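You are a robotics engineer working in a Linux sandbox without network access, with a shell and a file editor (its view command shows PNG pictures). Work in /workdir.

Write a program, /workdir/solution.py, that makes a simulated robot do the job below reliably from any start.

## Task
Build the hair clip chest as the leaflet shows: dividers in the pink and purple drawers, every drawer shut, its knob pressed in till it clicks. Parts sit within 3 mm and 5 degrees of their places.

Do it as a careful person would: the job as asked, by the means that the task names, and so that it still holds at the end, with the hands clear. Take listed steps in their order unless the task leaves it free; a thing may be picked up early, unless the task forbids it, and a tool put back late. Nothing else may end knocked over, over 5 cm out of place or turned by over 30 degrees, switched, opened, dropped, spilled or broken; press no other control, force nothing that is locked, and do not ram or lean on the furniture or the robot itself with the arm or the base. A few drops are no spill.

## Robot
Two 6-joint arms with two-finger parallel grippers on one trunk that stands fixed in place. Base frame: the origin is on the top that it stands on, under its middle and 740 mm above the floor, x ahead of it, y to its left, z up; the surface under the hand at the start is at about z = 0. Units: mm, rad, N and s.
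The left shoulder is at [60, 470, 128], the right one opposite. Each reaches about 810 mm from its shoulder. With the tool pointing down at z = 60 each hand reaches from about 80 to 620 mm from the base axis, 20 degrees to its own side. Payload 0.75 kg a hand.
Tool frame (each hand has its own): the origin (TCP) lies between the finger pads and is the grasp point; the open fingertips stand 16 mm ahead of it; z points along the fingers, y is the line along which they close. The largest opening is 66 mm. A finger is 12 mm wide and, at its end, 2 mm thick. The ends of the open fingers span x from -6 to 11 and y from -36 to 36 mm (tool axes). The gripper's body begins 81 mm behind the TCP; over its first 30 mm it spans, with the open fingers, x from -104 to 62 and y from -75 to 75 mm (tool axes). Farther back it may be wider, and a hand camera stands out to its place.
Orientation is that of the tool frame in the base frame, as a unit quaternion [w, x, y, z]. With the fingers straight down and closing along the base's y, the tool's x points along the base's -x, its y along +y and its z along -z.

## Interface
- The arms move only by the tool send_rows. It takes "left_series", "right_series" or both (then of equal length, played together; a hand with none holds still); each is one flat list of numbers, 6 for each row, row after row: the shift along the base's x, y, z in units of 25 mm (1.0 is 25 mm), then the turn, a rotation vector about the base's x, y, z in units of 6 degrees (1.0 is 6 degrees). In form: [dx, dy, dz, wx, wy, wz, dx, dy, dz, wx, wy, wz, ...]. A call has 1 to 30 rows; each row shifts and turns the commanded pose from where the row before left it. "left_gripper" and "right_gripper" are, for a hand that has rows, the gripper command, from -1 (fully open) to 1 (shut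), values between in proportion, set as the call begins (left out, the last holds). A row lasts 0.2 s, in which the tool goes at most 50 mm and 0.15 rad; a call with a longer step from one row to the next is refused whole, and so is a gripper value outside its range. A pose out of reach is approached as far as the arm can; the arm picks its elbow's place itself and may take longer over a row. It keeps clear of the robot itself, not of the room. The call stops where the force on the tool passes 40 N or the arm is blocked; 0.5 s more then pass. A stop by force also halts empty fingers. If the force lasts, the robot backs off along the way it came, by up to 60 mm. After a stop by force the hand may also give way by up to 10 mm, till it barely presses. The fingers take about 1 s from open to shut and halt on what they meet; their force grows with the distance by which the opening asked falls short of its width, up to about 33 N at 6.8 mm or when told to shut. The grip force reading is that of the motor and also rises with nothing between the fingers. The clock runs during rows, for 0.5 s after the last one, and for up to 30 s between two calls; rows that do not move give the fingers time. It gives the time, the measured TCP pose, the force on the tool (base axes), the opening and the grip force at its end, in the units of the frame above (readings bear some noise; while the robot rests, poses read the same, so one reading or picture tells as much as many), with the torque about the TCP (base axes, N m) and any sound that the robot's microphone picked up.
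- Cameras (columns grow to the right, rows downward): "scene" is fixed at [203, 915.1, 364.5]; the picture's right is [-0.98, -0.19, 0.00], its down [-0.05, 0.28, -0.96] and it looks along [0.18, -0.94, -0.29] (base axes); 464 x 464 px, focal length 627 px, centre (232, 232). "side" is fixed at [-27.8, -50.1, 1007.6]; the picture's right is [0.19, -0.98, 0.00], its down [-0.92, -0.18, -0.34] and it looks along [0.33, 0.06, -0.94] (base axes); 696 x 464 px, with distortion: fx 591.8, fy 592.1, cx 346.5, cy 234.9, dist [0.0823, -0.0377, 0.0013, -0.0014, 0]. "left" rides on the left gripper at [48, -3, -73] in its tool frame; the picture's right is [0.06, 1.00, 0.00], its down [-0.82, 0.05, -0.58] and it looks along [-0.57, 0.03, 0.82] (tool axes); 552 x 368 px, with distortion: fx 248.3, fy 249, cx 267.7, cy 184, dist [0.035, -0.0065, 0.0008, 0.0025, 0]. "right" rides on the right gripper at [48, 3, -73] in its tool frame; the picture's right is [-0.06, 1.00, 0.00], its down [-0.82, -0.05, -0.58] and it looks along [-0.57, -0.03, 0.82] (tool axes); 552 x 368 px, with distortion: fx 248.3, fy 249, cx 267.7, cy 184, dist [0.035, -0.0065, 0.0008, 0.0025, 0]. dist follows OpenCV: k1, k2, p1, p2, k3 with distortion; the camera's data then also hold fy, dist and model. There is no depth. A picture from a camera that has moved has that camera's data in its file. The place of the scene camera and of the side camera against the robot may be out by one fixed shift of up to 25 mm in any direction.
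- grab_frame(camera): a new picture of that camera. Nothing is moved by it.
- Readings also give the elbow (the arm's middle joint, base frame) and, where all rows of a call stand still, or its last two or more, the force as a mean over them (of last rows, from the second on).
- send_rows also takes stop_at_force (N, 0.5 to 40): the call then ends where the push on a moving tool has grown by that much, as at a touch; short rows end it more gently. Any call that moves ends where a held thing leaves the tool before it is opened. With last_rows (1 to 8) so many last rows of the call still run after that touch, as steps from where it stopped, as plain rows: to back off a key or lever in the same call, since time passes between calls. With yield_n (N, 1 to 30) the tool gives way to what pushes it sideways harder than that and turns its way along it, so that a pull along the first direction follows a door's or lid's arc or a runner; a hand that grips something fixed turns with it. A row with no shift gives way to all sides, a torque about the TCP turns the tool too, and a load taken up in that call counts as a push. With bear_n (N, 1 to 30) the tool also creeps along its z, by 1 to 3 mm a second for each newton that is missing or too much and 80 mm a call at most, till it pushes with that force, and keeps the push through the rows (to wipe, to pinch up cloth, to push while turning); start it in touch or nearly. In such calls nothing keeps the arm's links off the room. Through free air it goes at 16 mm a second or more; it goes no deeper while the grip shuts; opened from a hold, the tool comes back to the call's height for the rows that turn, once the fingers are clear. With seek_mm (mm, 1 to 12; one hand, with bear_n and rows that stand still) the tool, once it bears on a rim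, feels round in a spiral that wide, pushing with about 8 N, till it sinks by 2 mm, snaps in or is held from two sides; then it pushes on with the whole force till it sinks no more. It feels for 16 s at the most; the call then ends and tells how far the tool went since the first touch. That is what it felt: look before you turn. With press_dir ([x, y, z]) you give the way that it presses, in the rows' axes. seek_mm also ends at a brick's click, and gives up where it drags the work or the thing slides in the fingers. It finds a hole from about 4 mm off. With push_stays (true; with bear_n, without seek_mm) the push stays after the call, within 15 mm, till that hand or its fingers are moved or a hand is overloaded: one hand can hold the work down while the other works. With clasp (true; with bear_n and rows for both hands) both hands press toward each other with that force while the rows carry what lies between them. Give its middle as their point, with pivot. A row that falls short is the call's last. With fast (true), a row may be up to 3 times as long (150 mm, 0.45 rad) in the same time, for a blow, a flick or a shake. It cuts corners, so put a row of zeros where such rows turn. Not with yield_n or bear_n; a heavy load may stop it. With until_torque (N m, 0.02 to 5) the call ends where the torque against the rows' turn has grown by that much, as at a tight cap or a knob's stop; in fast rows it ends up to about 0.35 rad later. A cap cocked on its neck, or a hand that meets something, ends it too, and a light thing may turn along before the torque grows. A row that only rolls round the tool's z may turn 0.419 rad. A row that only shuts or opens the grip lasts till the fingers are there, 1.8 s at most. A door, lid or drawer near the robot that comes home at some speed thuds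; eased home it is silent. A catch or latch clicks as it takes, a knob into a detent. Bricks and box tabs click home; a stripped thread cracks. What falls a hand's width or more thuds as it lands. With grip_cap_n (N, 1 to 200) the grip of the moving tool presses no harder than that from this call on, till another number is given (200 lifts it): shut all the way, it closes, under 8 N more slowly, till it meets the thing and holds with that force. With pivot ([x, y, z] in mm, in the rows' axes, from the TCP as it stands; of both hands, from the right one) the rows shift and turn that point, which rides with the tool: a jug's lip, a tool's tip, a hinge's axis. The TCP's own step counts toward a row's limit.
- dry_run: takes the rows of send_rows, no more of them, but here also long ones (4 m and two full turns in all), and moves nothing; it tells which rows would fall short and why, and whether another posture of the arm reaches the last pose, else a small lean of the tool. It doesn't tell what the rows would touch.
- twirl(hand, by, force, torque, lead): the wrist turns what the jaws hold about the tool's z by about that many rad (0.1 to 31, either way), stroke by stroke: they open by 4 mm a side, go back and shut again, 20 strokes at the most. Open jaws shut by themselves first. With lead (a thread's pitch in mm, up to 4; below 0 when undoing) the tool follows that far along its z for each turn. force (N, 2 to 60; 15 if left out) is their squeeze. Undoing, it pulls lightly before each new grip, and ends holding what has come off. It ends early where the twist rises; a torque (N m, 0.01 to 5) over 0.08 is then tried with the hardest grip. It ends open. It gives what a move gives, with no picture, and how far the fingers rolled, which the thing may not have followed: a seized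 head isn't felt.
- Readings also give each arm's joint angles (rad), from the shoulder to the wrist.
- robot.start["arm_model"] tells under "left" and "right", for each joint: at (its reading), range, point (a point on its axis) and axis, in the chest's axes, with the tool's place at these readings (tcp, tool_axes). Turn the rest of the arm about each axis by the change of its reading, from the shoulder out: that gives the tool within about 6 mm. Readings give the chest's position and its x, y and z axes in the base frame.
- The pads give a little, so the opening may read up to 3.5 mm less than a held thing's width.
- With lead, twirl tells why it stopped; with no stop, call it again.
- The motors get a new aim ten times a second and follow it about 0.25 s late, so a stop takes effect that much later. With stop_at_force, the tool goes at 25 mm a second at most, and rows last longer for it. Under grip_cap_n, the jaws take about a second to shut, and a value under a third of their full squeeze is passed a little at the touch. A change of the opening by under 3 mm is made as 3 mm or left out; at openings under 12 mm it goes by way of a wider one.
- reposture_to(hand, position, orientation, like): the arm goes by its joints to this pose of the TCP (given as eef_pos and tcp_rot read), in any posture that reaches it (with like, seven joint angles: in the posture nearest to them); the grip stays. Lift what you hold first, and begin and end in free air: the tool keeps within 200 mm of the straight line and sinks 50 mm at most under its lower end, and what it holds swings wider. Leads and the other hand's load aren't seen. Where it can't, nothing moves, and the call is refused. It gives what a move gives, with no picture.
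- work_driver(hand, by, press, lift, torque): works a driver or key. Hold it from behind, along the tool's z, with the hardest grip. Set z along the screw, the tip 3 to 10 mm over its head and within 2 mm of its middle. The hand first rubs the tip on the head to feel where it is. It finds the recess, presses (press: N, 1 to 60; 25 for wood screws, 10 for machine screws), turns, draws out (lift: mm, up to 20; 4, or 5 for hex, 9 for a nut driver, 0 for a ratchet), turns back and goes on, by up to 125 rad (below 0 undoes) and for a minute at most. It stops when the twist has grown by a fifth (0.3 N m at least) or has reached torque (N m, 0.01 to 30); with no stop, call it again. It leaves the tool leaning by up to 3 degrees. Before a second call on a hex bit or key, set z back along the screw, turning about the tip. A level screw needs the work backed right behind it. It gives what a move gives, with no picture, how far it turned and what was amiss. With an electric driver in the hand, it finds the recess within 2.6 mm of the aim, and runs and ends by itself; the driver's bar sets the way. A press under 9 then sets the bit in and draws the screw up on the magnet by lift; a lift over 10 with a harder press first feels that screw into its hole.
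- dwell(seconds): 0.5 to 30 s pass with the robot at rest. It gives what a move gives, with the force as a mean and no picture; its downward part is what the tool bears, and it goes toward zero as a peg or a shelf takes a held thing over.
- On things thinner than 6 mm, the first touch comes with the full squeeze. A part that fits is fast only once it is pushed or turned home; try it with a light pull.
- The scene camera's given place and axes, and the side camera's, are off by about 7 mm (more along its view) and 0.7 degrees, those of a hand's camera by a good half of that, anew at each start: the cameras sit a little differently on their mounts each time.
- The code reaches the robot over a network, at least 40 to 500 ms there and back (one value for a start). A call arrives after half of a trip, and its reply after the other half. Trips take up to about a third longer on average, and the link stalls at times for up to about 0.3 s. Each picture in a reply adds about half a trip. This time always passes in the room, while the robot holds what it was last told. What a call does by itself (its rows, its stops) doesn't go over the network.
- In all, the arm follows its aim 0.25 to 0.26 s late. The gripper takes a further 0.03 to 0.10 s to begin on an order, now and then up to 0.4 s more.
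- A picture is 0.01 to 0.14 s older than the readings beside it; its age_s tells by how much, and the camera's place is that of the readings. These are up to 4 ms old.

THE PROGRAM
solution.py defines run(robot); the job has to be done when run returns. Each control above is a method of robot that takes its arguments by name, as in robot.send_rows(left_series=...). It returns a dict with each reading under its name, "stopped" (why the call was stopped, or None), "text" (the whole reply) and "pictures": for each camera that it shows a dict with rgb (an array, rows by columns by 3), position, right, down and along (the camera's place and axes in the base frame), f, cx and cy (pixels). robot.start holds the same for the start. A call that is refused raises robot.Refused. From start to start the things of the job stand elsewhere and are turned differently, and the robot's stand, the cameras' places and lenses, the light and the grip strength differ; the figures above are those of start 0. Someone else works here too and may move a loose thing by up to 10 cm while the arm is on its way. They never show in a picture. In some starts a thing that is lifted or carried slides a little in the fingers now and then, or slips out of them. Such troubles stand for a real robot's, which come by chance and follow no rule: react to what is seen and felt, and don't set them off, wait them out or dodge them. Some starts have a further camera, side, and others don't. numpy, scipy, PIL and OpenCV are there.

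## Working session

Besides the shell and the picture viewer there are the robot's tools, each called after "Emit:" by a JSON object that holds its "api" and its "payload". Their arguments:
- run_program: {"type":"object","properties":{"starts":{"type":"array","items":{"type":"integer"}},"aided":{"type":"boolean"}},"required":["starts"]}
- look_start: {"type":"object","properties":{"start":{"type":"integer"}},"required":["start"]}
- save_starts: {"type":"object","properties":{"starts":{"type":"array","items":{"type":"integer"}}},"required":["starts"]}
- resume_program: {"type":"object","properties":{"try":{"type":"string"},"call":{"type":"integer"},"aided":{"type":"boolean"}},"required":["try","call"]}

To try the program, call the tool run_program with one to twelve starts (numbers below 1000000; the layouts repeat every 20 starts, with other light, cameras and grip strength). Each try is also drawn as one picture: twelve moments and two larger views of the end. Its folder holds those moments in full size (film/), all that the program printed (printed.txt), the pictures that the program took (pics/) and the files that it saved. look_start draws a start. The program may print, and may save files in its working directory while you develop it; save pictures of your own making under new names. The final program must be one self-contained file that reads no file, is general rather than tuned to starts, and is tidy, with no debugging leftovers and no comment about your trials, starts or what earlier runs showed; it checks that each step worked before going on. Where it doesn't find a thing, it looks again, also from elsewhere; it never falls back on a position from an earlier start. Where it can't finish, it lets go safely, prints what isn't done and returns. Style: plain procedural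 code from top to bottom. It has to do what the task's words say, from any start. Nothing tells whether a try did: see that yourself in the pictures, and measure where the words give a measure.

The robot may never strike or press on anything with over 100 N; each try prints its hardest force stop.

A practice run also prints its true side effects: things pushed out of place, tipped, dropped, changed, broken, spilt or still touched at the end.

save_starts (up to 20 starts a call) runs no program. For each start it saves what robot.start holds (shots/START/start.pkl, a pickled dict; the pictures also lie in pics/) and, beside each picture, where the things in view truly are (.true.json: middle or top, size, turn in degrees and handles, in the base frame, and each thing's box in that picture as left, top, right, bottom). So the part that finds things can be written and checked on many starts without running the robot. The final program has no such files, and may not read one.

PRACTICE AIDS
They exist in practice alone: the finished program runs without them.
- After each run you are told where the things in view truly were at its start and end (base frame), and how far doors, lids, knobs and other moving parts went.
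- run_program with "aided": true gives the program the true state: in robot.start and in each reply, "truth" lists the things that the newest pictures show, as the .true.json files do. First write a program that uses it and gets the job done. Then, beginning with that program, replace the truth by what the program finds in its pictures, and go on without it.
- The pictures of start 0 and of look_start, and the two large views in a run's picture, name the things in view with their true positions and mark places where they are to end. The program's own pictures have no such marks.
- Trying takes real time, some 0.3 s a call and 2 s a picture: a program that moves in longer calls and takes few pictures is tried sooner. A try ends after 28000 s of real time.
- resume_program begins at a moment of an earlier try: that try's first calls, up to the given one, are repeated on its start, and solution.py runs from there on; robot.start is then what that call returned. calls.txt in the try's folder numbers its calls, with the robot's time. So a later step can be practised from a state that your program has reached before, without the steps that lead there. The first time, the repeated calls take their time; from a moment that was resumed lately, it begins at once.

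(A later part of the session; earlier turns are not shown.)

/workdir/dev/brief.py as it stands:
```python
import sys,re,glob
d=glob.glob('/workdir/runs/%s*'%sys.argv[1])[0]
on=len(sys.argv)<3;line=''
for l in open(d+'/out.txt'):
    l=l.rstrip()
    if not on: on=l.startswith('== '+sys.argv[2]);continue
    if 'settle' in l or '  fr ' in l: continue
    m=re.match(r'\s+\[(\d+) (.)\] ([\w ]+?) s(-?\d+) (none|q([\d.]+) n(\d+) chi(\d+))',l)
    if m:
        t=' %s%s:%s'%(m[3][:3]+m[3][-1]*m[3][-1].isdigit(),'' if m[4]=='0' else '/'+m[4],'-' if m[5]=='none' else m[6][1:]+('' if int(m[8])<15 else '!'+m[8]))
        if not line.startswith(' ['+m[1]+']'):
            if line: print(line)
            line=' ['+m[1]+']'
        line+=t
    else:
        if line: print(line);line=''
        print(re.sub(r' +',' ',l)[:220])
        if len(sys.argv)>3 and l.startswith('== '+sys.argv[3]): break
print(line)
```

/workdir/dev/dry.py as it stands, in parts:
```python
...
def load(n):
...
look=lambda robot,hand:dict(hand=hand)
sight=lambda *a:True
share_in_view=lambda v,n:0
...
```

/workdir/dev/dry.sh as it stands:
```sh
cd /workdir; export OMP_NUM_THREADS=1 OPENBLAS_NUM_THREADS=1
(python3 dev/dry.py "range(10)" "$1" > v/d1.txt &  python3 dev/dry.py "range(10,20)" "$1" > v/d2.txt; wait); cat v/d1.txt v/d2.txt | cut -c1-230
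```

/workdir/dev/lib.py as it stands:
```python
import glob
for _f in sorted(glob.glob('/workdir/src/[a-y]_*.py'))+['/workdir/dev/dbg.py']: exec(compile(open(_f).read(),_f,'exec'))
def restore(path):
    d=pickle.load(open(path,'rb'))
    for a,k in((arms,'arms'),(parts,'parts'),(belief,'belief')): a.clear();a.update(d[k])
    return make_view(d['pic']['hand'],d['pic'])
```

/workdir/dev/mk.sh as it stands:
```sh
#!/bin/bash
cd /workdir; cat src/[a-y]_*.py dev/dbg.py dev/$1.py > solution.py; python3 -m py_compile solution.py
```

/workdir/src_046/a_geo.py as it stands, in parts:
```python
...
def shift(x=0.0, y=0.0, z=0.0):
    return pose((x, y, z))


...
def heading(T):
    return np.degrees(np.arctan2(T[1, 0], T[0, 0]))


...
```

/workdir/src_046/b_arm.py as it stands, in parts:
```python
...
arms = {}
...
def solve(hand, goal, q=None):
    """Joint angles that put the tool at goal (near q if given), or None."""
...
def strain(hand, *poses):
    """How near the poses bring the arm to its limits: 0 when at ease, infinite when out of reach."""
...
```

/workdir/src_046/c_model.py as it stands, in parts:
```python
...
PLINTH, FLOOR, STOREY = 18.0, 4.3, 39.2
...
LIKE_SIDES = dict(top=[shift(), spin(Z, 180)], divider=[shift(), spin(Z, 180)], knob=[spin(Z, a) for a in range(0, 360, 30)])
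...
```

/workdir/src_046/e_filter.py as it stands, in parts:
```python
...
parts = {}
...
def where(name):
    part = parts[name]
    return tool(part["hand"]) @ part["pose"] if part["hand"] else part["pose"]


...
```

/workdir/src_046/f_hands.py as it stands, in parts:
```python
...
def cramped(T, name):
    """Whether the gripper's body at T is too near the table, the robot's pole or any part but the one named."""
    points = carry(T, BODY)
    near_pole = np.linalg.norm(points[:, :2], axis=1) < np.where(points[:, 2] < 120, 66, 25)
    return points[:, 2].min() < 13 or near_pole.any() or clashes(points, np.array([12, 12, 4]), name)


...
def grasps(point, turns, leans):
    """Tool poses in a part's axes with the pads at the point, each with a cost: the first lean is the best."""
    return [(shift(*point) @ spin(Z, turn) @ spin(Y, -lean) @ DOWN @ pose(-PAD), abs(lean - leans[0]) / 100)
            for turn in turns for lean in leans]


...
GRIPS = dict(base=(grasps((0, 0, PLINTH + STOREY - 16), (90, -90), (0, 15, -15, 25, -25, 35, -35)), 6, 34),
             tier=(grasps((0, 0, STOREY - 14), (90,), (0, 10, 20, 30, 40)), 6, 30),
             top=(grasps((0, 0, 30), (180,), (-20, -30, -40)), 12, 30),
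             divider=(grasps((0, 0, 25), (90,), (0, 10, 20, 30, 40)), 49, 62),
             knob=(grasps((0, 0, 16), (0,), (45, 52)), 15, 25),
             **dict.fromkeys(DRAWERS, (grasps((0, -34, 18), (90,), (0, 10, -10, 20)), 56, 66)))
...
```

```bash
cd /workdir; sed -i 's/^sight=lambda \*a:True/sight=lambda *a:True\nchoose_rest=lambda *a:None/' dev/dry.py; bash dev/dry.sh "[0]" 2>&1 | tail -25; bash dev/mk.sh x3
```

```text
0 0 ok (346 0 -89) [('r', 1)] {'hands': (18.62, "put_knob['pink 2', 'tier 2']"), 'table': (3.55, "put_knob['purple 2', 'base']")}
1 1 ok (346 0 -89) [('l', 1)] {'hands': (18.62, "put_knob['pink 2', 'tier 2']"), 'table': (3.55, "put_knob['purple 2', 'base']")}
2 2 ok (346 0 -90) [('l', 1)] {'hands': (18.62, "put_knob['pink 2', 'tier 2']"), 'table': (3.55, "put_knob['purple 2', 'base']")}
3 3 ok (346 0 -90) [('l', 1)] {'hands': (18.62, "put_knob['pink 2', 'tier 2']"), 'table': (3.55, "put_knob['purple 2', 'base']")}
4 4 ok (346 0 -90) [('l', 1)] {'wall': (0.3, "put_drawer['pink', 'tier 2', -1]"), 'hands': (18.62, "put_knob['pink 2', 'tier 2']"), 'table': (3.55, "put_knob['purple 2', 'base']")}
5 5 ok (346 0 -89) [('l', 1)] {'hands': (18.62, "put_knob['pink 2', 'tier 2']"), 'table': (3.55, "put_knob['purple 2', 'base']")}
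6 6 ok (346 0 -90) [('l', 1)] {'hands': (18.62, "put_knob['pink 2', 'tier 2']"), 'table': (3.55, "put_knob['purple 2', 'base']")}
7 7 ok (346 0 -89) [('l', 1)] {'hands': (18.62, "put_knob['pink 2', 'tier 2']"), 'table': (3.55, "put_knob['purple 2', 'base']")}
8 8 ok (346 0 -90) [('l', 1)] {'hands': (18.62, "put_knob['pink 2', 'tier 2']"), 'table': (3.55, "put_knob['purple 2', 'base']")}
9 9 ok (346 0 -90) [('l', 1)] {'wall': (-4.65, "put_drawer['pink', 'tier 2', -1]"), 'hands': (18.62, "put_knob['pink 2', 'tier 2']"), 'table': (3.55, "put_knob['purple 2', 'base']")}
10 10 ok (333 -56 -105) [('r', 1)] {'hands': (17.51, "put_knob['purple 2', 'base']"), 'table': (3.55, "put_knob['purple 2', 'base']")}
11 11 ok (346 0 -90) [('l', 1)] {'wall': (-14.58, "put_drawer['pink', 'tier 2', -1]"), 'hands': (18.62, "put_knob['pink 2', 'tier 2']"), 'table': (3.55, "put_knob['purple 2', 'base']")}
12 12 ok (346 0 -90) [('l', 1)] {'hands': (18.62, "put_knob['pink 2', 'tier 2']"), 'table': (3.55, "put_knob['purple 2', 'base']")}
13 13 ok (346 0 -90) [('l', 1)] {'wall': (3.61, "put_drawer['pink', 'tier 2', -1]"), 'hands': (18.62, "put_knob['pink 2', 'tier 2']"), 'table': (3.55, "put_knob['purple 2', 'base']")}
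14 14 ok (344 -6 -91) [('l', 1)] {'hands': (16.31, "put_knob['purple 2', 'base']"), 'table': (3.55, "put_knob['purple 2', 'base']")}
15 15 ok (346 0 -90) [('l', 1)] {'hands': (18.62, "put_knob['pink 2', 'tier 2']"), 'table': (3.55, "put_knob['purple 2', 'base']")}
16 16 ok (346 0 -90) [('l', 1)] {'hands': (18.62, "put_knob['pink 2', 'tier 2']"), 'table': (3.55, "put_knob['purple 2', 'base']")}
17 17 ok (333 -56 -105) [('r', 1)] {'hands': (17.5, "put_knob['purple 2', 'base']"), 'table': (3.55, "put_knob['purple 2', 'base']")}
18 18 ok (346 0 -90) [('l', 1)] {'wall': (-1.55, "put_drawer['pink', 'tier 2', -1]"), 'hands': (18.62, "put_knob['pink 2', 'tier 2']"), 'table': (3.55, "put_knob['purple 2', 'base']")}
19 19 ok (346 0 -90) [('l', 1)] {'hands': (18.62, "put_knob['pink 2', 'tier 2']"), 'table': (3.55, "put_knob['purple 2', 'base']")}
```

Emit:
{"api": "run_program", "payload": {"starts": [100,101,102,103,105,106,108,109,110,112,115,117]}}

```text
start 100: the program ran to its end; ended at 1308 s after 651 calls; force stops 0; side effects: none; picture: runs/046_start100/film.png
truly, at the start (base frame, mm): clip chest base middle [416.0, 26.0, 32.0], turned 11.0 degrees; chest tier middle [307.0, 385.0, 27.0], turned -90.0 degrees; chest tier middle [439.0, 385.0, 27.0], turned -90.0 degrees; chest top middle [454.0, 228.0, 22.0], turned -90.0 degrees; purple chest drawer middle [428.0, -230.0, 21.0], turned -90.0 degrees; white drawer divider middle [366.0, 283.0, 19.0], turned 0.0 degrees; purple chest drawer middle [308.0, -144.0, 21.0], turned -90.0 degrees; white drawer divider middle [366.0, 248.0, 19.0], turned 0.0 degrees; green chest drawer middle [308.0, -316.0, 21.0], turned -90.0 degrees; green chest drawer middle [428.0, -144.0, 21.0], turned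 -90.0 degrees; pink chest drawer middle [308.0, -230.0, 21.0], turned -90.0 degrees; white drawer divider middle [366.0, 213.0, 19.0], turned 0.0 degrees; pink chest drawer middle [428.0, -316.0, 21.0], turned -90.0 degrees; white drawer divider middle [366.0, 178.0, 19.0], turned 0.0 degrees; drawer knob middle [275.0, 270.0, 16.0], turned 90.0 degrees; drawer knob middle [275.0, 230.0, 16.0], turned 90.0 degrees
truly, at the end (base frame, mm): clip chest base middle [350.0, -3.0, 32.0], turned -90.0 degrees; chest tier middle [351.0, -3.0, 80.0], turned -90.0 degrees; chest tier middle [351.0, -2.0, 119.0], turned -90.0 degrees; chest top middle [351.0, -2.0, 153.0], turned 90.0 degrees; purple chest drawer middle [348.0, -34.0, 39.0], turned -90.0 degrees; white drawer divider middle [352.0, -34.0, 118.0], turned -91.0 degrees; purple chest drawer middle [348.0, 29.0, 39.0], turned -91.0 degrees; white drawer divider middle [351.0, 30.0, 118.0], turned -90.0 degrees; green chest drawer middle [348.0, -34.0, 78.0], turned -90.0 degrees; green chest drawer middle [348.0, 29.0, 78.0], turned -90.0 degrees; pink chest drawer middle [349.0, 29.0, 117.0], turned -90.0 degrees; white drawer divider middle [351.0, 29.0, 40.0], turned -91.0 degrees; pink chest drawer middle [349.0, -33.0, 117.0], turned -90.0 degrees; white drawer divider middle [351.0, -34.0, 40.0], turned -90.0 degrees; drawer knob middle [297.0, -33.0, 117.0], turned 90.0 degrees; drawer knob middle [296.0, -34.0, 78.0], turned 90.0 degrees

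start 101: the program ran to its end; ended at 1347 s after 706 calls; force stops 0; side effects: none; picture: runs/046_start101/film.png
truly, at the start (base frame, mm): clip chest base middle [383.0, 27.0, 32.0], turned -76.0 degrees; chest tier middle [307.0, 385.0, 27.0], turned -90.0 degrees; chest tier middle [439.0, 385.0, 27.0], turned -90.0 degrees; chest top middle [454.0, 228.0, 22.0], turned -90.0 degrees; purple chest drawer middle [431.0, -227.0, 21.0], turned -89.0 degrees; white drawer divider middle [366.0, 283.0, 19.0], turned 0.0 degrees; purple chest drawer middle [309.0, -143.0, 21.0], turned -89.0 degrees; white drawer divider middle [366.0, 248.0, 19.0], turned 0.0 degrees; green chest drawer middle [312.0, -315.0, 21.0], turned -89.0 degrees; green chest drawer middle [429.0, -141.0, 21.0], turned -89.0 degrees; pink chest drawer middle [311.0, -229.0, 21.0], turned -89.0 degrees; white drawer divider middle [366.0, 213.0, 19.0], turned 0.0 degrees; pink chest drawer middle [432.0, -313.0, 21.0], turned -89.0 degrees; white drawer divider middle [366.0, 178.0, 19.0], turned 0.0 degrees; drawer knob middle [275.0, 270.0, 16.0], turned 90.0 degrees; drawer knob middle [275.0, 230.0, 16.0], turned 90.0 degrees
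truly, at the end (base frame, mm): clip chest base middle [345.0, 1.0, 32.0], turned -90.0 degrees; chest tier middle [345.0, 2.0, 80.0], turned -90.0 degrees; chest tier middle [346.0, 2.0, 119.0], turned -90.0 degrees; chest top middle [346.0, 2.0, 153.0], turned 90.0 degrees; purple chest drawer middle [343.0, -30.0, 39.0], turned -90.0 degrees; white drawer divider middle [346.0, -29.0, 118.0], turned 91.0 degrees; purple chest drawer middle [343.0, 33.0, 39.0], turned -90.0 degrees; white drawer divider middle [347.0, 34.0, 118.0], turned -90.0 degrees; green chest drawer middle [343.0, -29.0, 78.0], turned -90.0 degrees; green chest drawer middle [343.0, 33.0, 78.0], turned -90.0 degrees; pink chest drawer middle [343.0, 34.0, 117.0], turned -90.0 degrees; white drawer divider middle [346.0, -30.0, 40.0], turned 89.0 degrees; pink chest drawer middle [343.0, -29.0, 117.0], turned -89.0 degrees; white drawer divider middle [346.0, 34.0, 40.0], turned -90.0 degrees; drawer knob middle [291.0, -30.0, 117.0], turned 91.0 degrees; drawer knob middle [291.0, -30.0, 78.0], turned -90.0 degrees
Trouble: stopped in row 6 (right hand): the held thing left the tool; the commanded pose is now the measured one

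start 102: the program ran to its end; ended at 1390 s after 689 calls; force stops 0; side effects: none; picture: runs/046_start102/film.png
truly, at the start (base frame, mm): clip chest base middle [370.0, 22.0, 32.0], turned -113.0 degrees; chest tier middle [307.0, 385.0, 27.0], turned -90.0 degrees; chest tier middle [439.0, 385.0, 27.0], turned -90.0 degrees; chest top middle [454.0, 228.0, 22.0], turned -90.0 degrees; purple chest drawer middle [439.0, -238.0, 21.0], turned -90.0 degrees; white drawer divider middle [366.0, 283.0, 19.0], turned 0.0 degrees; purple chest drawer middle [319.0, -152.0, 21.0], turned -90.0 degrees; white drawer divider middle [366.0, 248.0, 19.0], turned 0.0 degrees; green chest drawer middle [319.0, -324.0, 21.0], turned -90.0 degrees; green chest drawer middle [439.0, -152.0, 21.0], turned -90.0 degrees; pink chest drawer middle [319.0, -238.0, 21.0], turned -90.0 degrees; white drawer divider middle [366.0, 213.0, 19.0], turned 0.0 degrees; pink chest drawer middle [439.0, -324.0, 21.0], turned -90.0 degrees; white drawer divider middle [366.0, 178.0, 19.0], turned 0.0 degrees; drawer knob middle [275.0, 270.0, 16.0], turned 90.0 degrees; drawer knob middle [275.0, 230.0, 16.0], turned 90.0 degrees
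truly, at the end (base frame, mm): clip chest base middle [345.0, 0.0, 32.0], turned -91.0 degrees; chest tier middle [345.0, 0.0, 80.0], turned -91.0 degrees; chest tier middle [345.0, 1.0, 119.0], turned -91.0 degrees; chest top middle [346.0, 1.0, 153.0], turned 89.0 degrees; purple chest drawer middle [342.0, -31.0, 39.0], turned -91.0 degrees; white drawer divider middle [346.0, -30.0, 118.0], turned 89.0 degrees; purple chest drawer middle [343.0, 32.0, 39.0], turned -91.0 degrees; white drawer divider middle [346.0, 33.0, 118.0], turned 89.0 degrees; green chest drawer middle [342.0, -31.0, 78.0], turned -91.0 degrees; green chest drawer middle [343.0, 32.0, 78.0], turned -91.0 degrees; pink chest drawer middle [343.0, 33.0, 117.0], turned -91.0 degrees; white drawer divider middle [344.0, -31.0, 40.0], turned -91.0 degrees; pink chest drawer middle [343.0, -31.0, 117.0], turned -91.0 degrees; white drawer divider middle [346.0, 31.0, 40.0], turned -91.0 degrees; drawer knob middle [291.0, -30.0, 117.0], turned 89.0 degrees; drawer knob middle [290.0, -30.0, 78.0], turned 89.0 degrees
Trouble: base is not where it was

start 103: the program ran to its end; ended at 1251 s after 680 calls; force stops 0; side effects: none; picture: runs/046_start103/film.png
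truly, at the start (base frame, mm): clip chest base middle [403.0, 18.0, 32.0], turned -83.0 degrees; chest tier middle [307.0, 385.0, 27.0], turned -90.0 degrees; chest tier middle [439.0, 385.0, 27.0], turned -90.0 degrees; chest top middle [454.0, 228.0, 22.0], turned -90.0 degrees; purple chest drawer middle [426.0, -240.0, 21.0], turned -95.0 degrees; white drawer divider middle [366.0, 283.0, 19.0], turned 0.0 degrees; purple chest drawer middle [314.0, -144.0, 21.0], turned -95.0 degrees; white drawer divider middle [366.0, 248.0, 19.0], turned 0.0 degrees; green chest drawer middle [299.0, -316.0, 21.0], turned -95.0 degrees; green chest drawer middle [434.0, -155.0, 21.0], turned -95.0 degrees; pink chest drawer middle [307.0, -230.0, 21.0], turned -95.0 degrees; white drawer divider middle [366.0, 213.0, 19.0], turned 0.0 degrees; pink chest drawer middle [419.0, -326.0, 21.0], turned -95.0 degrees; white drawer divider middle [366.0, 178.0, 19.0], turned 0.0 degrees; drawer knob middle [275.0, 270.0, 16.0], turned 90.0 degrees; drawer knob middle [275.0, 230.0, 16.0], turned 90.0 degrees
truly, at the end (base frame, mm): clip chest base middle [347.0, -3.0, 32.0], turned -90.0 degrees; chest tier middle [348.0, -3.0, 80.0], turned -90.0 degrees; chest tier middle [348.0, -3.0, 119.0], turned -90.0 degrees; chest top middle [349.0, -3.0, 153.0], turned 90.0 degrees; purple chest drawer middle [345.0, -35.0, 39.0], turned -91.0 degrees; white drawer divider middle [349.0, -34.0, 118.0], turned 90.0 degrees; purple chest drawer middle [346.0, 29.0, 39.0], turned -90.0 degrees; white drawer divider middle [349.0, 29.0, 118.0], turned -90.0 degrees; green chest drawer middle [346.0, -34.0, 78.0], turned -90.0 degrees; green chest drawer middle [346.0, 29.0, 78.0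], turned -90.0 degrees; pink chest drawer middle [346.0, 29.0, 117.0], turned -90.0 degrees; white drawer divider middle [348.0, -35.0, 40.0], turned -91.0 degrees; pink chest drawer middle [346.0, -34.0, 117.0], turned -90.0 degrees; white drawer divider middle [349.0, 29.0, 40.0], turned 90.0 degrees; drawer knob middle [294.0, -34.0, 117.0], turned -90.0 degrees; drawer knob middle [294.0, -34.0, 78.0], turned -90.0 degrees

start 105: the program ran to its end; ended at 1279 s after 676 calls; force stops 0; side effects: none; picture: runs/046_start105/film.png
truly, at the start (base frame, mm): clip chest base middle [362.0, 29.0, 32.0], turned -142.0 degrees; chest tier middle [307.0, 385.0, 27.0], turned -90.0 degrees; chest tier middle [439.0, 385.0, 27.0], turned -90.0 degrees; chest top middle [454.0, 228.0, 22.0], turned -90.0 degrees; purple chest drawer middle [434.0, -249.0, 21.0], turned -87.0 degrees; white drawer divider middle [366.0, 283.0, 19.0], turned 0.0 degrees; purple chest drawer middle [309.0, -170.0, 21.0], turned -87.0 degrees; white drawer divider middle [366.0, 248.0, 19.0], turned 0.0 degrees; green chest drawer middle [319.0, -342.0, 21.0], turned -87.0 degrees; green chest drawer middle [429.0, -163.0, 21.0], turned -87.0 degrees; pink chest drawer middle [314.0, -256.0, 21.0], turned -87.0 degrees; white drawer divider middle [366.0, 213.0, 19.0], turned 0.0 degrees; pink chest drawer middle [438.0, -335.0, 21.0], turned -87.0 degrees; white drawer divider middle [366.0, 178.0, 19.0], turned 0.0 degrees; drawer knob middle [275.0, 270.0, 16.0], turned 90.0 degrees; drawer knob middle [275.0, 230.0, 16.0], turned 90.0 degrees
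truly, at the end (base frame, mm): clip chest base middle [353.0, -2.0, 32.0], turned -90.0 degrees; chest tier middle [353.0, -2.0, 80.0], turned -90.0 degrees; chest tier middle [353.0, -2.0, 119.0], turned -90.0 degrees; chest top middle [352.0, -2.0, 153.0], turned 90.0 degrees; purple chest drawer middle [351.0, -34.0, 39.0], turned -90.0 degrees; white drawer divider middle [353.0, -34.0, 118.0], turned 90.0 degrees; purple chest drawer middle [351.0, 30.0, 39.0], turned -90.0 degrees; white drawer divider middle [354.0, 30.0, 118.0], turned -90.0 degrees; green chest drawer middle [350.0, -33.0, 78.0], turned -90.0 degrees; green chest drawer middle [350.0, 30.0, 78.0], turned -90.0 degrees; pink chest drawer middle [350.0, 30.0, 117.0], turned -90.0 degrees; white drawer divider middle [354.0, -34.0, 40.0], turned 89.0 degrees; pink chest drawer middle [350.0, -34.0, 117.0], turned -90.0 degrees; white drawer divider middle [354.0, 30.0, 40.0], turned 91.0 degrees; drawer knob middle [298.0, -34.0, 117.0], turned 90.0 degrees; drawer knob middle [299.0, -33.0, 78.0], turned -90.0 degrees

start 106: the program ran to its end; ended at 1580 s after 682 calls; force stops 0; side effects: none; picture: runs/046_start106/film.png
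truly, at the start (base frame, mm): clip chest base middle [395.0, 9.0, 32.0], turned -95.0 degrees; chest tier middle [307.0, 385.0, 27.0], turned -90.0 degrees; chest tier middle [439.0, 385.0, 27.0], turned -90.0 degrees; chest top middle [454.0, 228.0, 22.0], turned -90.0 degrees; purple chest drawer middle [431.0, -241.0, 21.0], turned -92.0 degrees; white drawer divider middle [366.0, 283.0, 19.0], turned 0.0 degrees; purple chest drawer middle [313.0, -152.0, 21.0], turned -92.0 degrees; white drawer divider middle [366.0, 248.0, 19.0], turned 0.0 degrees; green chest drawer middle [308.0, -324.0, 21.0], turned -92.0 degrees; green chest drawer middle [433.0, -155.0, 21.0], turned -92.0 degrees; pink chest drawer middle [311.0, -238.0, 21.0], turned -92.0 degrees; white drawer divider middle [366.0, 213.0, 19.0], turned 0.0 degrees; pink chest drawer middle [428.0, -327.0, 21.0], turned -92.0 degrees; white drawer divider middle [366.0, 178.0, 19.0], turned 0.0 degrees; drawer knob middle [275.0, 270.0, 16.0], turned 90.0 degrees; drawer knob middle [275.0, 230.0, 16.0], turned 90.0 degrees
truly, at the end (base frame, mm): clip chest base middle [346.0, 0.0, 32.0], turned -89.0 degrees; chest tier middle [346.0, 1.0, 80.0], turned -89.0 degrees; chest tier middle [347.0, 1.0, 119.0], turned -89.0 degrees; chest top middle [347.0, 1.0, 153.0], turned 91.0 degrees; purple chest drawer middle [344.0, -31.0, 39.0], turned -89.0 degrees; white drawer divider middle [348.0, -30.0, 118.0], turned 91.0 degrees; purple chest drawer middle [343.0, 32.0, 39.0], turned -89.0 degrees; white drawer divider middle [347.0, 32.0, 118.0], turned 90.0 degrees; green chest drawer middle [345.0, -30.0, 78.0], turned -89.0 degrees; green chest drawer middle [344.0, 33.0, 78.0], turned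 -89.0 degrees; pink chest drawer middle [344.0, 33.0, 117.0], turned -90.0 degrees; white drawer divider middle [348.0, -30.0, 40.0], turned 90.0 degrees; pink chest drawer middle [345.0, -30.0, 117.0], turned -89.0 degrees; white drawer divider middle [347.0, 32.0, 40.0], turned 91.0 degrees; drawer knob middle [293.0, -31.0, 117.0], turned -89.0 degrees; drawer knob middle [293.0, -31.0, 78.0], turned -89.0 degrees

start 108: the program ran to its end; ended at 1449 s after 713 calls; force stops 0; side effects: none; picture: runs/046_start108/film.png
truly, at the start (base frame, mm): clip chest base middle [419.0, 45.0, 32.0], turned -6.0 degrees; chest tier middle [307.0, 385.0, 27.0], turned -90.0 degrees; chest tier middle [439.0, 385.0, 27.0], turned -90.0 degrees; chest top middle [454.0, 228.0, 22.0], turned -90.0 degrees; purple chest drawer middle [430.0, -247.0, 21.0], turned -93.0 degrees; white drawer divider middle [366.0, 283.0, 19.0], turned 0.0 degrees; purple chest drawer middle [314.0, -155.0, 21.0], turned -93.0 degrees; white drawer divider middle [366.0, 248.0, 19.0], turned 0.0 degrees; green chest drawer middle [306.0, -327.0, 21.0], turned -93.0 degrees; green chest drawer middle [434.0, -161.0, 21.0], turned -93.0 degrees; pink chest drawer middle [310.0, -241.0, 21.0], turned -93.0 degrees; white drawer divider middle [366.0, 213.0, 19.0], turned 0.0 degrees; pink chest drawer middle [426.0, -333.0, 21.0], turned -93.0 degrees; white drawer divider middle [366.0, 178.0, 19.0], turned 0.0 degrees; drawer knob middle [275.0, 270.0, 16.0], turned 90.0 degrees; drawer knob middle [275.0, 230.0, 16.0], turned 90.0 degrees
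truly, at the end (base frame, mm): clip chest base middle [345.0, 1.0, 32.0], turned -89.0 degrees; chest tier middle [345.0, 1.0, 80.0], turned -89.0 degrees; chest tier middle [344.0, 1.0, 119.0], turned -89.0 degrees; chest top middle [344.0, 1.0, 153.0], turned 91.0 degrees; purple chest drawer middle [343.0, -30.0, 39.0], turned -89.0 degrees; white drawer divider middle [345.0, -31.0, 118.0], turned 91.0 degrees; purple chest drawer middle [342.0, 33.0, 39.0], turned -90.0 degrees; white drawer divider middle [345.0, 33.0, 118.0], turned 91.0 degrees; green chest drawer middle [343.0, -30.0, 78.0], turned -89.0 degrees; green chest drawer middle [342.0, 33.0, 78.0], turned -89.0 degrees; pink chest drawer middle [342.0, 33.0, 117.0], turned -89.0 degrees; white drawer divider middle [346.0, -30.0, 40.0], turned 91.0 degrees; pink chest drawer middle [343.0, -30.0, 117.0], turned -89.0 degrees; white drawer divider middle [345.0, 33.0, 40.0], turned 90.0 degrees; drawer knob middle [291.0, -31.0, 117.0], turned -89.0 degrees; drawer knob middle [291.0, -31.0, 78.0], turned 91.0 degrees

start 109: the program ran to its end; ended at 1417 s after 760 calls; force stops 0; side effects: none; picture: runs/046_start109/film.png
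truly, at the start (base frame, mm): clip chest base middle [368.0, 22.0, 32.0], turned 36.0 degrees; chest tier middle [305.0, 405.0, 27.0], turned -1.0 degrees; chest tier middle [439.0, 385.0, 27.0], turned -90.0 degrees; chest top middle [454.0, 228.0, 22.0], turned -90.0 degrees; purple chest drawer middle [422.0, -247.0, 21.0], turned -85.0 degrees; white drawer divider middle [366.0, 283.0, 19.0], turned 0.0 degrees; purple chest drawer middle [295.0, -171.0, 21.0], turned -85.0 degrees; white drawer divider middle [366.0, 248.0, 19.0], turned 0.0 degrees; green chest drawer middle [309.0, -343.0, 21.0], turned -85.0 degrees; green chest drawer middle [414.0, -161.0, 21.0], turned -85.0 degrees; pink chest drawer middle [302.0, -257.0, 21.0], turned -85.0 degrees; white drawer divider middle [366.0, 213.0, 19.0], turned 0.0 degrees; pink chest drawer middle [429.0, -332.0, 21.0], turned -85.0 degrees; white drawer divider middle [366.0, 178.0, 19.0], turned 0.0 degrees; drawer knob middle [321.0, 314.0, 12.0], turned 32.0 degrees; drawer knob middle [289.0, 320.0, 12.0], turned 68.0 degrees
truly, at the end (base frame, mm): clip chest base middle [339.0, -4.0, 32.0], turned -89.0 degrees; chest tier middle [339.0, -3.0, 80.0], turned -89.0 degrees; chest tier middle [340.0, -3.0, 119.0], turned -89.0 degrees; chest top middle [340.0, -3.0, 153.0], turned 91.0 degrees; purple chest drawer middle [337.0, -35.0, 39.0], turned -89.0 degrees; white drawer divider middle [341.0, -34.0, 118.0], turned -89.0 degrees; purple chest drawer middle [336.0, 28.0, 39.0], turned -89.0 degrees; white drawer divider middle [340.0, 29.0, 118.0], turned -90.0 degrees; green chest drawer middle [337.0, -35.0, 78.0], turned -89.0 degrees; green chest drawer middle [337.0, 29.0, 78.0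], turned -89.0 degrees; pink chest drawer middle [337.0, 29.0, 117.0], turned -89.0 degrees; white drawer divider middle [340.0, -35.0, 40.0], turned -89.0 degrees; pink chest drawer middle [338.0, -34.0, 117.0], turned -89.0 degrees; white drawer divider middle [339.0, 28.0, 40.0], turned -89.0 degrees; drawer knob middle [286.0, -35.0, 117.0], turned 91.0 degrees; drawer knob middle [285.0, 28.0, 117.0], turned -89.0 degrees

start 110: the program ran to its end; ended at 1400 s after 714 calls; force stops 0; side effects: none; picture: runs/046_start110/film.png
truly, at the start (base frame, mm): clip chest base middle [390.0, -69.0, 32.0], turned -167.0 degrees; chest tier middle [307.0, 285.0, 27.0], turned -90.0 degrees; chest tier middle [439.0, 285.0, 27.0], turned -90.0 degrees; chest top middle [454.0, 128.0, 22.0], turned -90.0 degrees; purple chest drawer middle [439.0, -347.0, 21.0], turned -90.0 degrees; white drawer divider middle [366.0, 183.0, 19.0], turned 0.0 degrees; purple chest drawer middle [319.0, -260.0, 21.0], turned -90.0 degrees; white drawer divider middle [366.0, 148.0, 19.0], turned 0.0 degrees; green chest drawer middle [318.0, -432.0, 21.0], turned -90.0 degrees; green chest drawer middle [439.0, -261.0, 21.0], turned -90.0 degrees; pink chest drawer middle [319.0, -346.0, 21.0], turned -90.0 degrees; white drawer divider middle [366.0, 113.0, 19.0], turned 0.0 degrees; pink chest drawer middle [438.0, -433.0, 21.0], turned -90.0 degrees; white drawer divider middle [366.0, 78.0, 19.0], turned 0.0 degrees; drawer knob middle [275.0, 170.0, 16.0], turned 90.0 degrees; drawer knob middle [275.0, 130.0, 16.0], turned 90.0 degrees
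truly, at the end (base frame, mm): clip chest base middle [337.0, -56.0, 32.0], turned -107.0 degrees; chest tier middle [337.0, -56.0, 80.0], turned -107.0 degrees; chest tier middle [337.0, -56.0, 119.0], turned -107.0 degrees; chest top middle [337.0, -57.0, 153.0], turned -107.0 degrees; purple chest drawer middle [326.0, -85.0, 39.0], turned -106.0 degrees; white drawer divider middle [328.0, -86.0, 118.0], turned 73.0 degrees; purple chest drawer middle [344.0, -25.0, 39.0], turned -106.0 degrees; white drawer divider middle [347.0, -26.0, 118.0], turned -106.0 degrees; green chest drawer middle [326.0, -86.0, 78.0], turned -106.0 degrees; green chest drawer middle [344.0, -25.0, 78.0], turned -107.0 degrees; pink chest drawer middle [344.0, -25.0, 117.0], turned -107.0 degrees; white drawer divider middle [328.0, -87.0, 40.0], turned 73.0 degrees; pink chest drawer middle [325.0, -85.0, 117.0], turned -107.0 degrees; white drawer divider middle [347.0, -25.0, 40.0], turned -106.0 degrees; drawer knob middle [275.0, -71.0, 117.0], turned 73.0 degrees; drawer knob middle [276.0, -71.0, 78.0], turned 74.0 degrees

start 112: the program ran to its end; ended at 1499 s after 711 calls; force stops 0; side effects: none; picture: runs/046_start112/film.png
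truly, at the start (base frame, mm): clip chest base middle [410.0, 34.0, 32.0], turned -172.0 degrees; chest tier middle [307.0, 385.0, 27.0], turned -90.0 degrees; chest tier middle [439.0, 385.0, 27.0], turned -90.0 degrees; chest top middle [454.0, 228.0, 22.0], turned -90.0 degrees; purple chest drawer middle [423.0, -250.0, 21.0], turned -89.0 degrees; white drawer divider middle [366.0, 283.0, 19.0], turned 0.0 degrees; purple chest drawer middle [302.0, -166.0, 21.0], turned -89.0 degrees; white drawer divider middle [366.0, 248.0, 19.0], turned 0.0 degrees; green chest drawer middle [304.0, -338.0, 21.0], turned -89.0 degrees; green chest drawer middle [422.0, -164.0, 21.0], turned -89.0 degrees; pink chest drawer middle [303.0, -252.0, 21.0], turned -89.0 degrees; white drawer divider middle [366.0, 213.0, 19.0], turned 0.0 degrees; pink chest drawer middle [424.0, -336.0, 21.0], turned -89.0 degrees; white drawer divider middle [366.0, 178.0, 19.0], turned 0.0 degrees; drawer knob middle [275.0, 270.0, 16.0], turned 90.0 degrees; drawer knob middle [275.0, 230.0, 16.0], turned 90.0 degrees
truly, at the end (base frame, mm): clip chest base middle [354.0, -2.0, 32.0], turned -90.0 degrees; chest tier middle [355.0, -2.0, 80.0], turned -90.0 degrees; chest tier middle [354.0, -2.0, 119.0], turned -90.0 degrees; chest top middle [354.0, -2.0, 153.0], turned 91.0 degrees; purple chest drawer middle [352.0, -33.0, 39.0], turned -90.0 degrees; purple chest drawer middle [352.0, 30.0, 39.0], turned -89.0 degrees; green chest drawer middle [352.0, -33.0, 78.0], turned -89.0 degrees; green chest drawer middle [352.0, 30.0, 78.0], turned -89.0 degrees; pink chest drawer middle [352.0, 30.0, 117.0], turned -89.0 degrees; white drawer divider middle [355.0, -33.0, 40.0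], turned 90.0 degrees; pink chest drawer middle [353.0, -33.0, 117.0], turned -89.0 degrees; white drawer divider middle [355.0, 29.0, 40.0], turned -89.0 degrees; drawer knob middle [301.0, -34.0, 117.0], turned -89.0 degrees; drawer knob middle [300.0, -34.0, 78.0], turned 91.0 degrees; drawer knob middle [300.0, -34.0, 39.0], turned 90.0 degrees; drawer knob middle [300.0, 29.0, 117.0], turned 91.0 degrees

start 115: the program ran to its end; ended at 1535 s after 751 calls; force stops 0; side effects: none; picture: runs/046_start115/film.png
truly, at the start (base frame, mm): clip chest base middle [375.0, 14.0, 32.0], turned -23.0 degrees; chest tier middle [307.0, 385.0, 27.0], turned -90.0 degrees; chest tier middle [439.0, 385.0, 27.0], turned -90.0 degrees; chest top middle [454.0, 228.0, 22.0], turned -90.0 degrees; purple chest drawer middle [426.0, -235.0, 21.0], turned -91.0 degrees; white drawer divider middle [366.0, 283.0, 19.0], turned 0.0 degrees; purple chest drawer middle [307.0, -147.0, 21.0], turned -91.0 degrees; white drawer divider middle [366.0, 248.0, 19.0], turned 0.0 degrees; green chest drawer middle [304.0, -319.0, 21.0], turned -91.0 degrees; green chest drawer middle [427.0, -149.0, 21.0], turned -91.0 degrees; pink chest drawer middle [306.0, -233.0, 21.0], turned -91.0 degrees; white drawer divider middle [366.0, 213.0, 19.0], turned 0.0 degrees; pink chest drawer middle [424.0, -321.0, 21.0], turned -91.0 degrees; white drawer divider middle [366.0, 178.0, 19.0], turned 0.0 degrees; drawer knob middle [275.0, 270.0, 16.0], turned 90.0 degrees; drawer knob middle [275.0, 230.0, 16.0], turned 90.0 degrees
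truly, at the end (base frame, mm): clip chest base middle [345.0, 3.0, 32.0], turned -90.0 degrees; chest tier middle [345.0, 4.0, 80.0], turned -89.0 degrees; chest tier middle [345.0, 4.0, 119.0], turned -89.0 degrees; chest top middle [345.0, 4.0, 153.0], turned 91.0 degrees; purple chest drawer middle [343.0, -28.0, 39.0], turned -89.0 degrees; purple chest drawer middle [343.0, 35.0, 39.0], turned -89.0 degrees; white drawer divider middle [346.0, 36.0, 118.0], turned -90.0 degrees; green chest drawer middle [344.0, -28.0, 78.0], turned -89.0 degrees; green chest drawer middle [343.0, 36.0, 78.0], turned -89.0 degrees; pink chest drawer middle [343.0, 36.0, 117.0], turned -89.0 degrees; white drawer divider middle [347.0, -28.0, 40.0], turned -90.0 degrees; pink chest drawer middle [344.0, -27.0, 117.0], turned -89.0 degrees; white drawer divider middle [346.0, 35.0, 40.0], turned -89.0 degrees; drawer knob middle [292.0, -28.0, 117.0], turned 91.0 degrees; drawer knob middle [292.0, -28.0, 78.0], turned -89.0 degrees; drawer knob middle [291.0, -28.0, 39.0], turned 91.0 degrees

start 117: the program ran to its end; ended at 1722 s after 737 calls; force stops 0; side effects: none; picture: runs/046_start117/film.png
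truly, at the start (base frame, mm): clip chest base middle [402.0, -74.0, 32.0], turned -100.0 degrees; chest tier middle [307.0, 285.0, 27.0], turned -90.0 degrees; chest tier middle [439.0, 285.0, 27.0], turned -90.0 degrees; chest top middle [454.0, 128.0, 22.0], turned -90.0 degrees; purple chest drawer middle [430.0, -373.0, 21.0], turned -89.0 degrees; white drawer divider middle [366.0, 183.0, 19.0], turned 0.0 degrees; purple chest drawer middle [308.0, -290.0, 21.0], turned -89.0 degrees; white drawer divider middle [366.0, 148.0, 19.0], turned 0.0 degrees; green chest drawer middle [312.0, -462.0, 21.0], turned -89.0 degrees; green chest drawer middle [428.0, -287.0, 21.0], turned -89.0 degrees; pink chest drawer middle [310.0, -376.0, 21.0], turned -89.0 degrees; white drawer divider middle [366.0, 113.0, 19.0], turned 0.0 degrees; pink chest drawer middle [432.0, -459.0, 21.0], turned -89.0 degrees; white drawer divider middle [366.0, 78.0, 19.0], turned 0.0 degrees; drawer knob middle [275.0, 170.0, 16.0], turned 90.0 degrees; drawer knob middle [275.0, 130.0, 16.0], turned 90.0 degrees
truly, at the end (base frame, mm): clip chest base middle [336.0, -54.0, 32.0], turned -106.0 degrees; chest tier middle [336.0, -54.0, 80.0], turned -107.0 degrees; chest tier middle [336.0, -54.0, 119.0], turned -107.0 degrees; chest top middle [336.0, -54.0, 153.0], turned -107.0 degrees; purple chest drawer middle [325.0, -83.0, 39.0], turned -106.0 degrees; white drawer divider middle [327.0, -84.0, 118.0], turned 73.0 degrees; purple chest drawer middle [343.0, -22.0, 39.0], turned -106.0 degrees; white drawer divider middle [346.0, -24.0, 118.0], turned -107.0 degrees; green chest drawer middle [325.0, -84.0, 78.0], turned -106.0 degrees; green chest drawer middle [343.0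, -23.0, 78.0], turned -107.0 degrees; pink chest drawer middle [343.0, -23.0, 117.0], turned -106.0 degrees; white drawer divider middle [328.0, -84.0, 40.0], turned 73.0 degrees; pink chest drawer middle [324.0, -83.0, 117.0], turned -107.0 degrees; white drawer divider middle [346.0, -23.0, 40.0], turned 74.0 degrees; drawer knob middle [274.0, -68.0, 117.0], turned -107.0 degrees; drawer knob middle [275.0, -69.0, 78.0], turned -106.0 degrees
Trouble: pink 1 is not where it was
```

```bash
cd /workdir; cat > dev/stat.py <<'E'
import sys,glob,re
for d in sorted(glob.glob('/workdir/runs/%s_*'%sys.argv[1])):
    t=open(d+'/out.txt').read();p=open(d+'/printed.txt').read()
    div=re.findall(r'  end (True|False) \[([^\]]*)\]',t)
    print(d[14:],'snaps',t.count('heard: snap'),'dividers',[round(float(x.split()[2]),1) if s=='True' else None for s,x in div],
          'moved',len(re.findall(r'moved (?:base|tier)[ \d]* (?:2|4|8|16)\n',t)),'pressed',t.count('pressed'),'wipes',t.count('  wipe'),'other sounds',[l.split('heard: ')[1] for l in t.split('\n') if 'heard' in l and 'snap' not in l],'|',p.strip().replace('\n','; ')[:150])
E
python3 dev/stat.py 046; python3 dev/brief.py 046_start102 | grep -B8 -A6 TROUBLE | cut -c1-200; python3 dev/brief.py 046_start101 | grep -B3 -A10 TROUBLE | cut -c1-200
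```

```text
046_start100 snaps 6 dividers [-0.9, -0.0, -0.9, 0.3] moved 0 pressed 18 wipes 12 other sounds [] | 
046_start101 snaps 6 dividers [-0.1, -0.3, 0.5, 0.4] moved 0 pressed 18 wipes 10 other sounds [] | Trouble: stopped in row 6 (right hand): the held thing left the tool; the commanded pose is now the measured one
046_start102 snaps 6 dividers [-0.3, -0.2, -0.9, 0.3] moved 0 pressed 18 wipes 11 other sounds [] | Trouble: base is not where it was
046_start103 snaps 6 dividers [-0.6, -0.2, -0.1, 0.4] moved 0 pressed 20 wipes 12 other sounds [] | 
046_start105 snaps 6 dividers [-0.3, 0.3, 0.5, 0.2] moved 0 pressed 18 wipes 15 other sounds [] | 
046_start106 snaps 6 dividers [0.1, 0.5, 0.1, 0.5] moved 0 pressed 22 wipes 17 other sounds [] | 
046_start108 snaps 6 dividers [-0.9, 0.1, 0.0, 0.4] moved 0 pressed 21 wipes 19 other sounds [] | 
046_start109 snaps 6 dividers [-0.0, 0.5, 0.2, 0.7] moved 0 pressed 27 wipes 21 other sounds [] | 
046_start110 snaps 6 dividers [-0.8, 0.3, 0.2, 0.4] moved 0 pressed 22 wipes 9 other sounds [] | 
046_start112 snaps 6 dividers [0.1, 0.2, -0.2, 0.0] moved 0 pressed 24 wipes 11 other sounds [] | 
046_start115 snaps 6 dividers [0.2, 0.4, 0.2, 0.7] moved 0 pressed 24 wipes 12 other sounds [] | 
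046_start117 snaps 6 dividers [0.4, 0.8, 0.8, 0.5] moved 1 pressed 20 wipes 31 other sounds [] | Trouble: pink 1 is not where it was
 [15] pur1:.85 gre1:.91 gre2:.78 pin1:.96 pur2/-1:.89 pin2/-1:.89
 [17] pur1:.89 gre1:.91 pin1:.94 pin2:.87
== 0 survey None at call 17 t=55 cpu=22
 [20] bas/-1:.82
 [23] bas:.77
 [27] bas:.77
 [30] bas:.02 bas/3:.05!4127 bas/9:.52!11947
 [32] bas:.04 bas/3:.11!706 bas/9:.30!10684
TROUBLE base is not where it was
 [40] bas/-1:.85
 [42] bas/-1:.81
 [45] bas:.81
 [49] bas:.81
 [52] bas:.75
 pick miss base [ 0.04 0.12 -0.31 -0.04 0.11 -0.12]
 [320] pin2:.90
 pick miss pink 2 [ 0.48 -0.18 -0.43 0.12 0.39 -0.1 ]
 STOP 325 stopped in row 6 (right hand): the held thing left the tool; the commanded pose is now the measured one
TROUBLE stopped in row 6 (right hand): the held thing left the tool; the commanded pose is now the measured one
 [333] pin2/-1:.95
 [335] pin2/-1:.93
 [337] pin2:.92
 [339] pin2:.90
 pick miss pink 2 [-0.7 -0.68 0. -0.19 -0.26 -0.09]
 [347] pin2:.84 tie2:.83
 [349] tie2:.87 pin2:.83
 before [-0.38 -2.43 -0.07] [-0.02 0.24 -0.08] [0. 0. 0.]
 pressed [0.81 5.15 0.62]
 slid [ 1.25 -2.35 2.96] [-0.02 -0.17 0.2 ]
```

```bash
cd /workdir; cat > dev/k24.py <<'E'
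exec(open('dev/lib.py').read())
for d in ('046_start100','046_start110','046_start105','046_start112'):
    D=pickle.load(open('runs/%s/cp_25.pk'%d,'rb'))
    for a,k in((arms,'arms'),(parts,'parts'),(belief,'belief')): a.clear();a.update(D[k])
    place=where('tier 2' if parts['tier 2']['pose'][2,3]>parts['tier 1']['pose'][2,3] else 'tier 1')@shift(z=STOREY)
    print(d,heading(where('top')),heading(place))
    for side in LIKE_SIDES['top']:
        T=where('top')@side
        for G,c in GRIPS['top'][0]+grasps((0,0,30),(180,),(-10,0)):
            print('  ',round(heading(T)),cramped(T@G,'top'),[round(strain('left',P@G,shift(z=45)@P@G),2) for P in (T,place)],solve('left',T@G).round(2),solve('left',place@G).round(2))
print(arms['left']['limits'])
E
python3 dev/k24.py; grep -n "pick miss top" -B8 runs/046_start100/out.txt | grep "top s" | cut -c1-60
```

```text
046_start100 90.19298157054978 -89.9995436697784
   90 False [np.float64(0.0), np.float64(0.0)] [ 0.68  0.61  1.32 -0.27  1.44 -0.82] [0.94 0.47 1.11 0.22 1.28 2.48]
   90 True [np.float64(0.0), np.float64(0.0)] [ 0.73  0.71  1.2  -0.38  1.6  -0.78] [0.9  0.38 1.32 0.37 1.05 2.35]
   90 True [np.float64(0.05), np.float64(0.0)] [ 0.77  0.82  1.08 -0.49  1.75 -0.76] [0.86 0.31 1.5  0.59 0.86 2.15]
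   90 False [np.float64(0.0), np.float64(0.53)] [ 0.62  0.53  1.44 -0.15  1.28 -0.89] [0.98 0.61 0.85 0.1  1.54 2.56]
   90 False [np.float64(0.0), inf] [ 0.56  0.46  1.54 -0.    1.14 -1.01] [1.02 0.86 0.38 0.01 1.91 2.59]
   -90 False [np.float64(0.0), np.float64(0.0)] [0.4  0.37 1.73 0.4  0.93 1.75] [0.94 0.47 1.11 0.22 1.28 2.48]
   -90 False [np.float64(0.0), np.float64(0.0)] [0.33 0.37 1.8  0.65 0.9  1.5 ] [0.9  0.38 1.32 0.37 1.05 2.35]
   -90 False [np.float64(0.0), np.float64(0.0)] [0.26 0.39 1.86 0.9  0.91 1.25] [0.86 0.31 1.5  0.59 0.86 2.15]
   -90 False [np.float64(0.0), np.float64(0.53)] [0.48 0.4  1.65 0.18 1.02 1.96] [0.98 0.61 0.85 0.1  1.54 2.56]
   -90 False [np.float64(0.0), inf] [0.55 0.45 1.56 0.   1.14 2.12] [1.02 0.86 0.38 0.01 1.91 2.59]
046_start110 90.4315165656627 -106.16339261086394
   90 True [np.float64(0.49), inf] [ 0.81  0.9   0.79 -0.24  1.71 -0.75] [0.99 0.74 0.66 0.27 1.53 2.3 ]
   90 True [inf, np.float64(0.12)] [ 0.85  1.1   0.45 -0.36  1.98 -0.79] [0.94 0.61 0.94 0.43 1.29 2.17]
661-    [412 l] top s0 q0.98 n59 chi1 [-0.28 -0.21  0.04  0.Traceback (most recent call last):
  File "/workdir/dev/k24.py", line 10, in <module>
    print('  ',round(heading(T)),cramped(T@G,'top'),[round(strain('left',P@G,shift(z=45)@P@G),2) for P in (T,place)],solve('left',T@G).round(2),solve('left',place@G).round(2))
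                                                                                                                     ^^^^^^^^^^^^^^^^^^^^^^^
AttributeError: 'NoneType' object has no attribute 'round'
```

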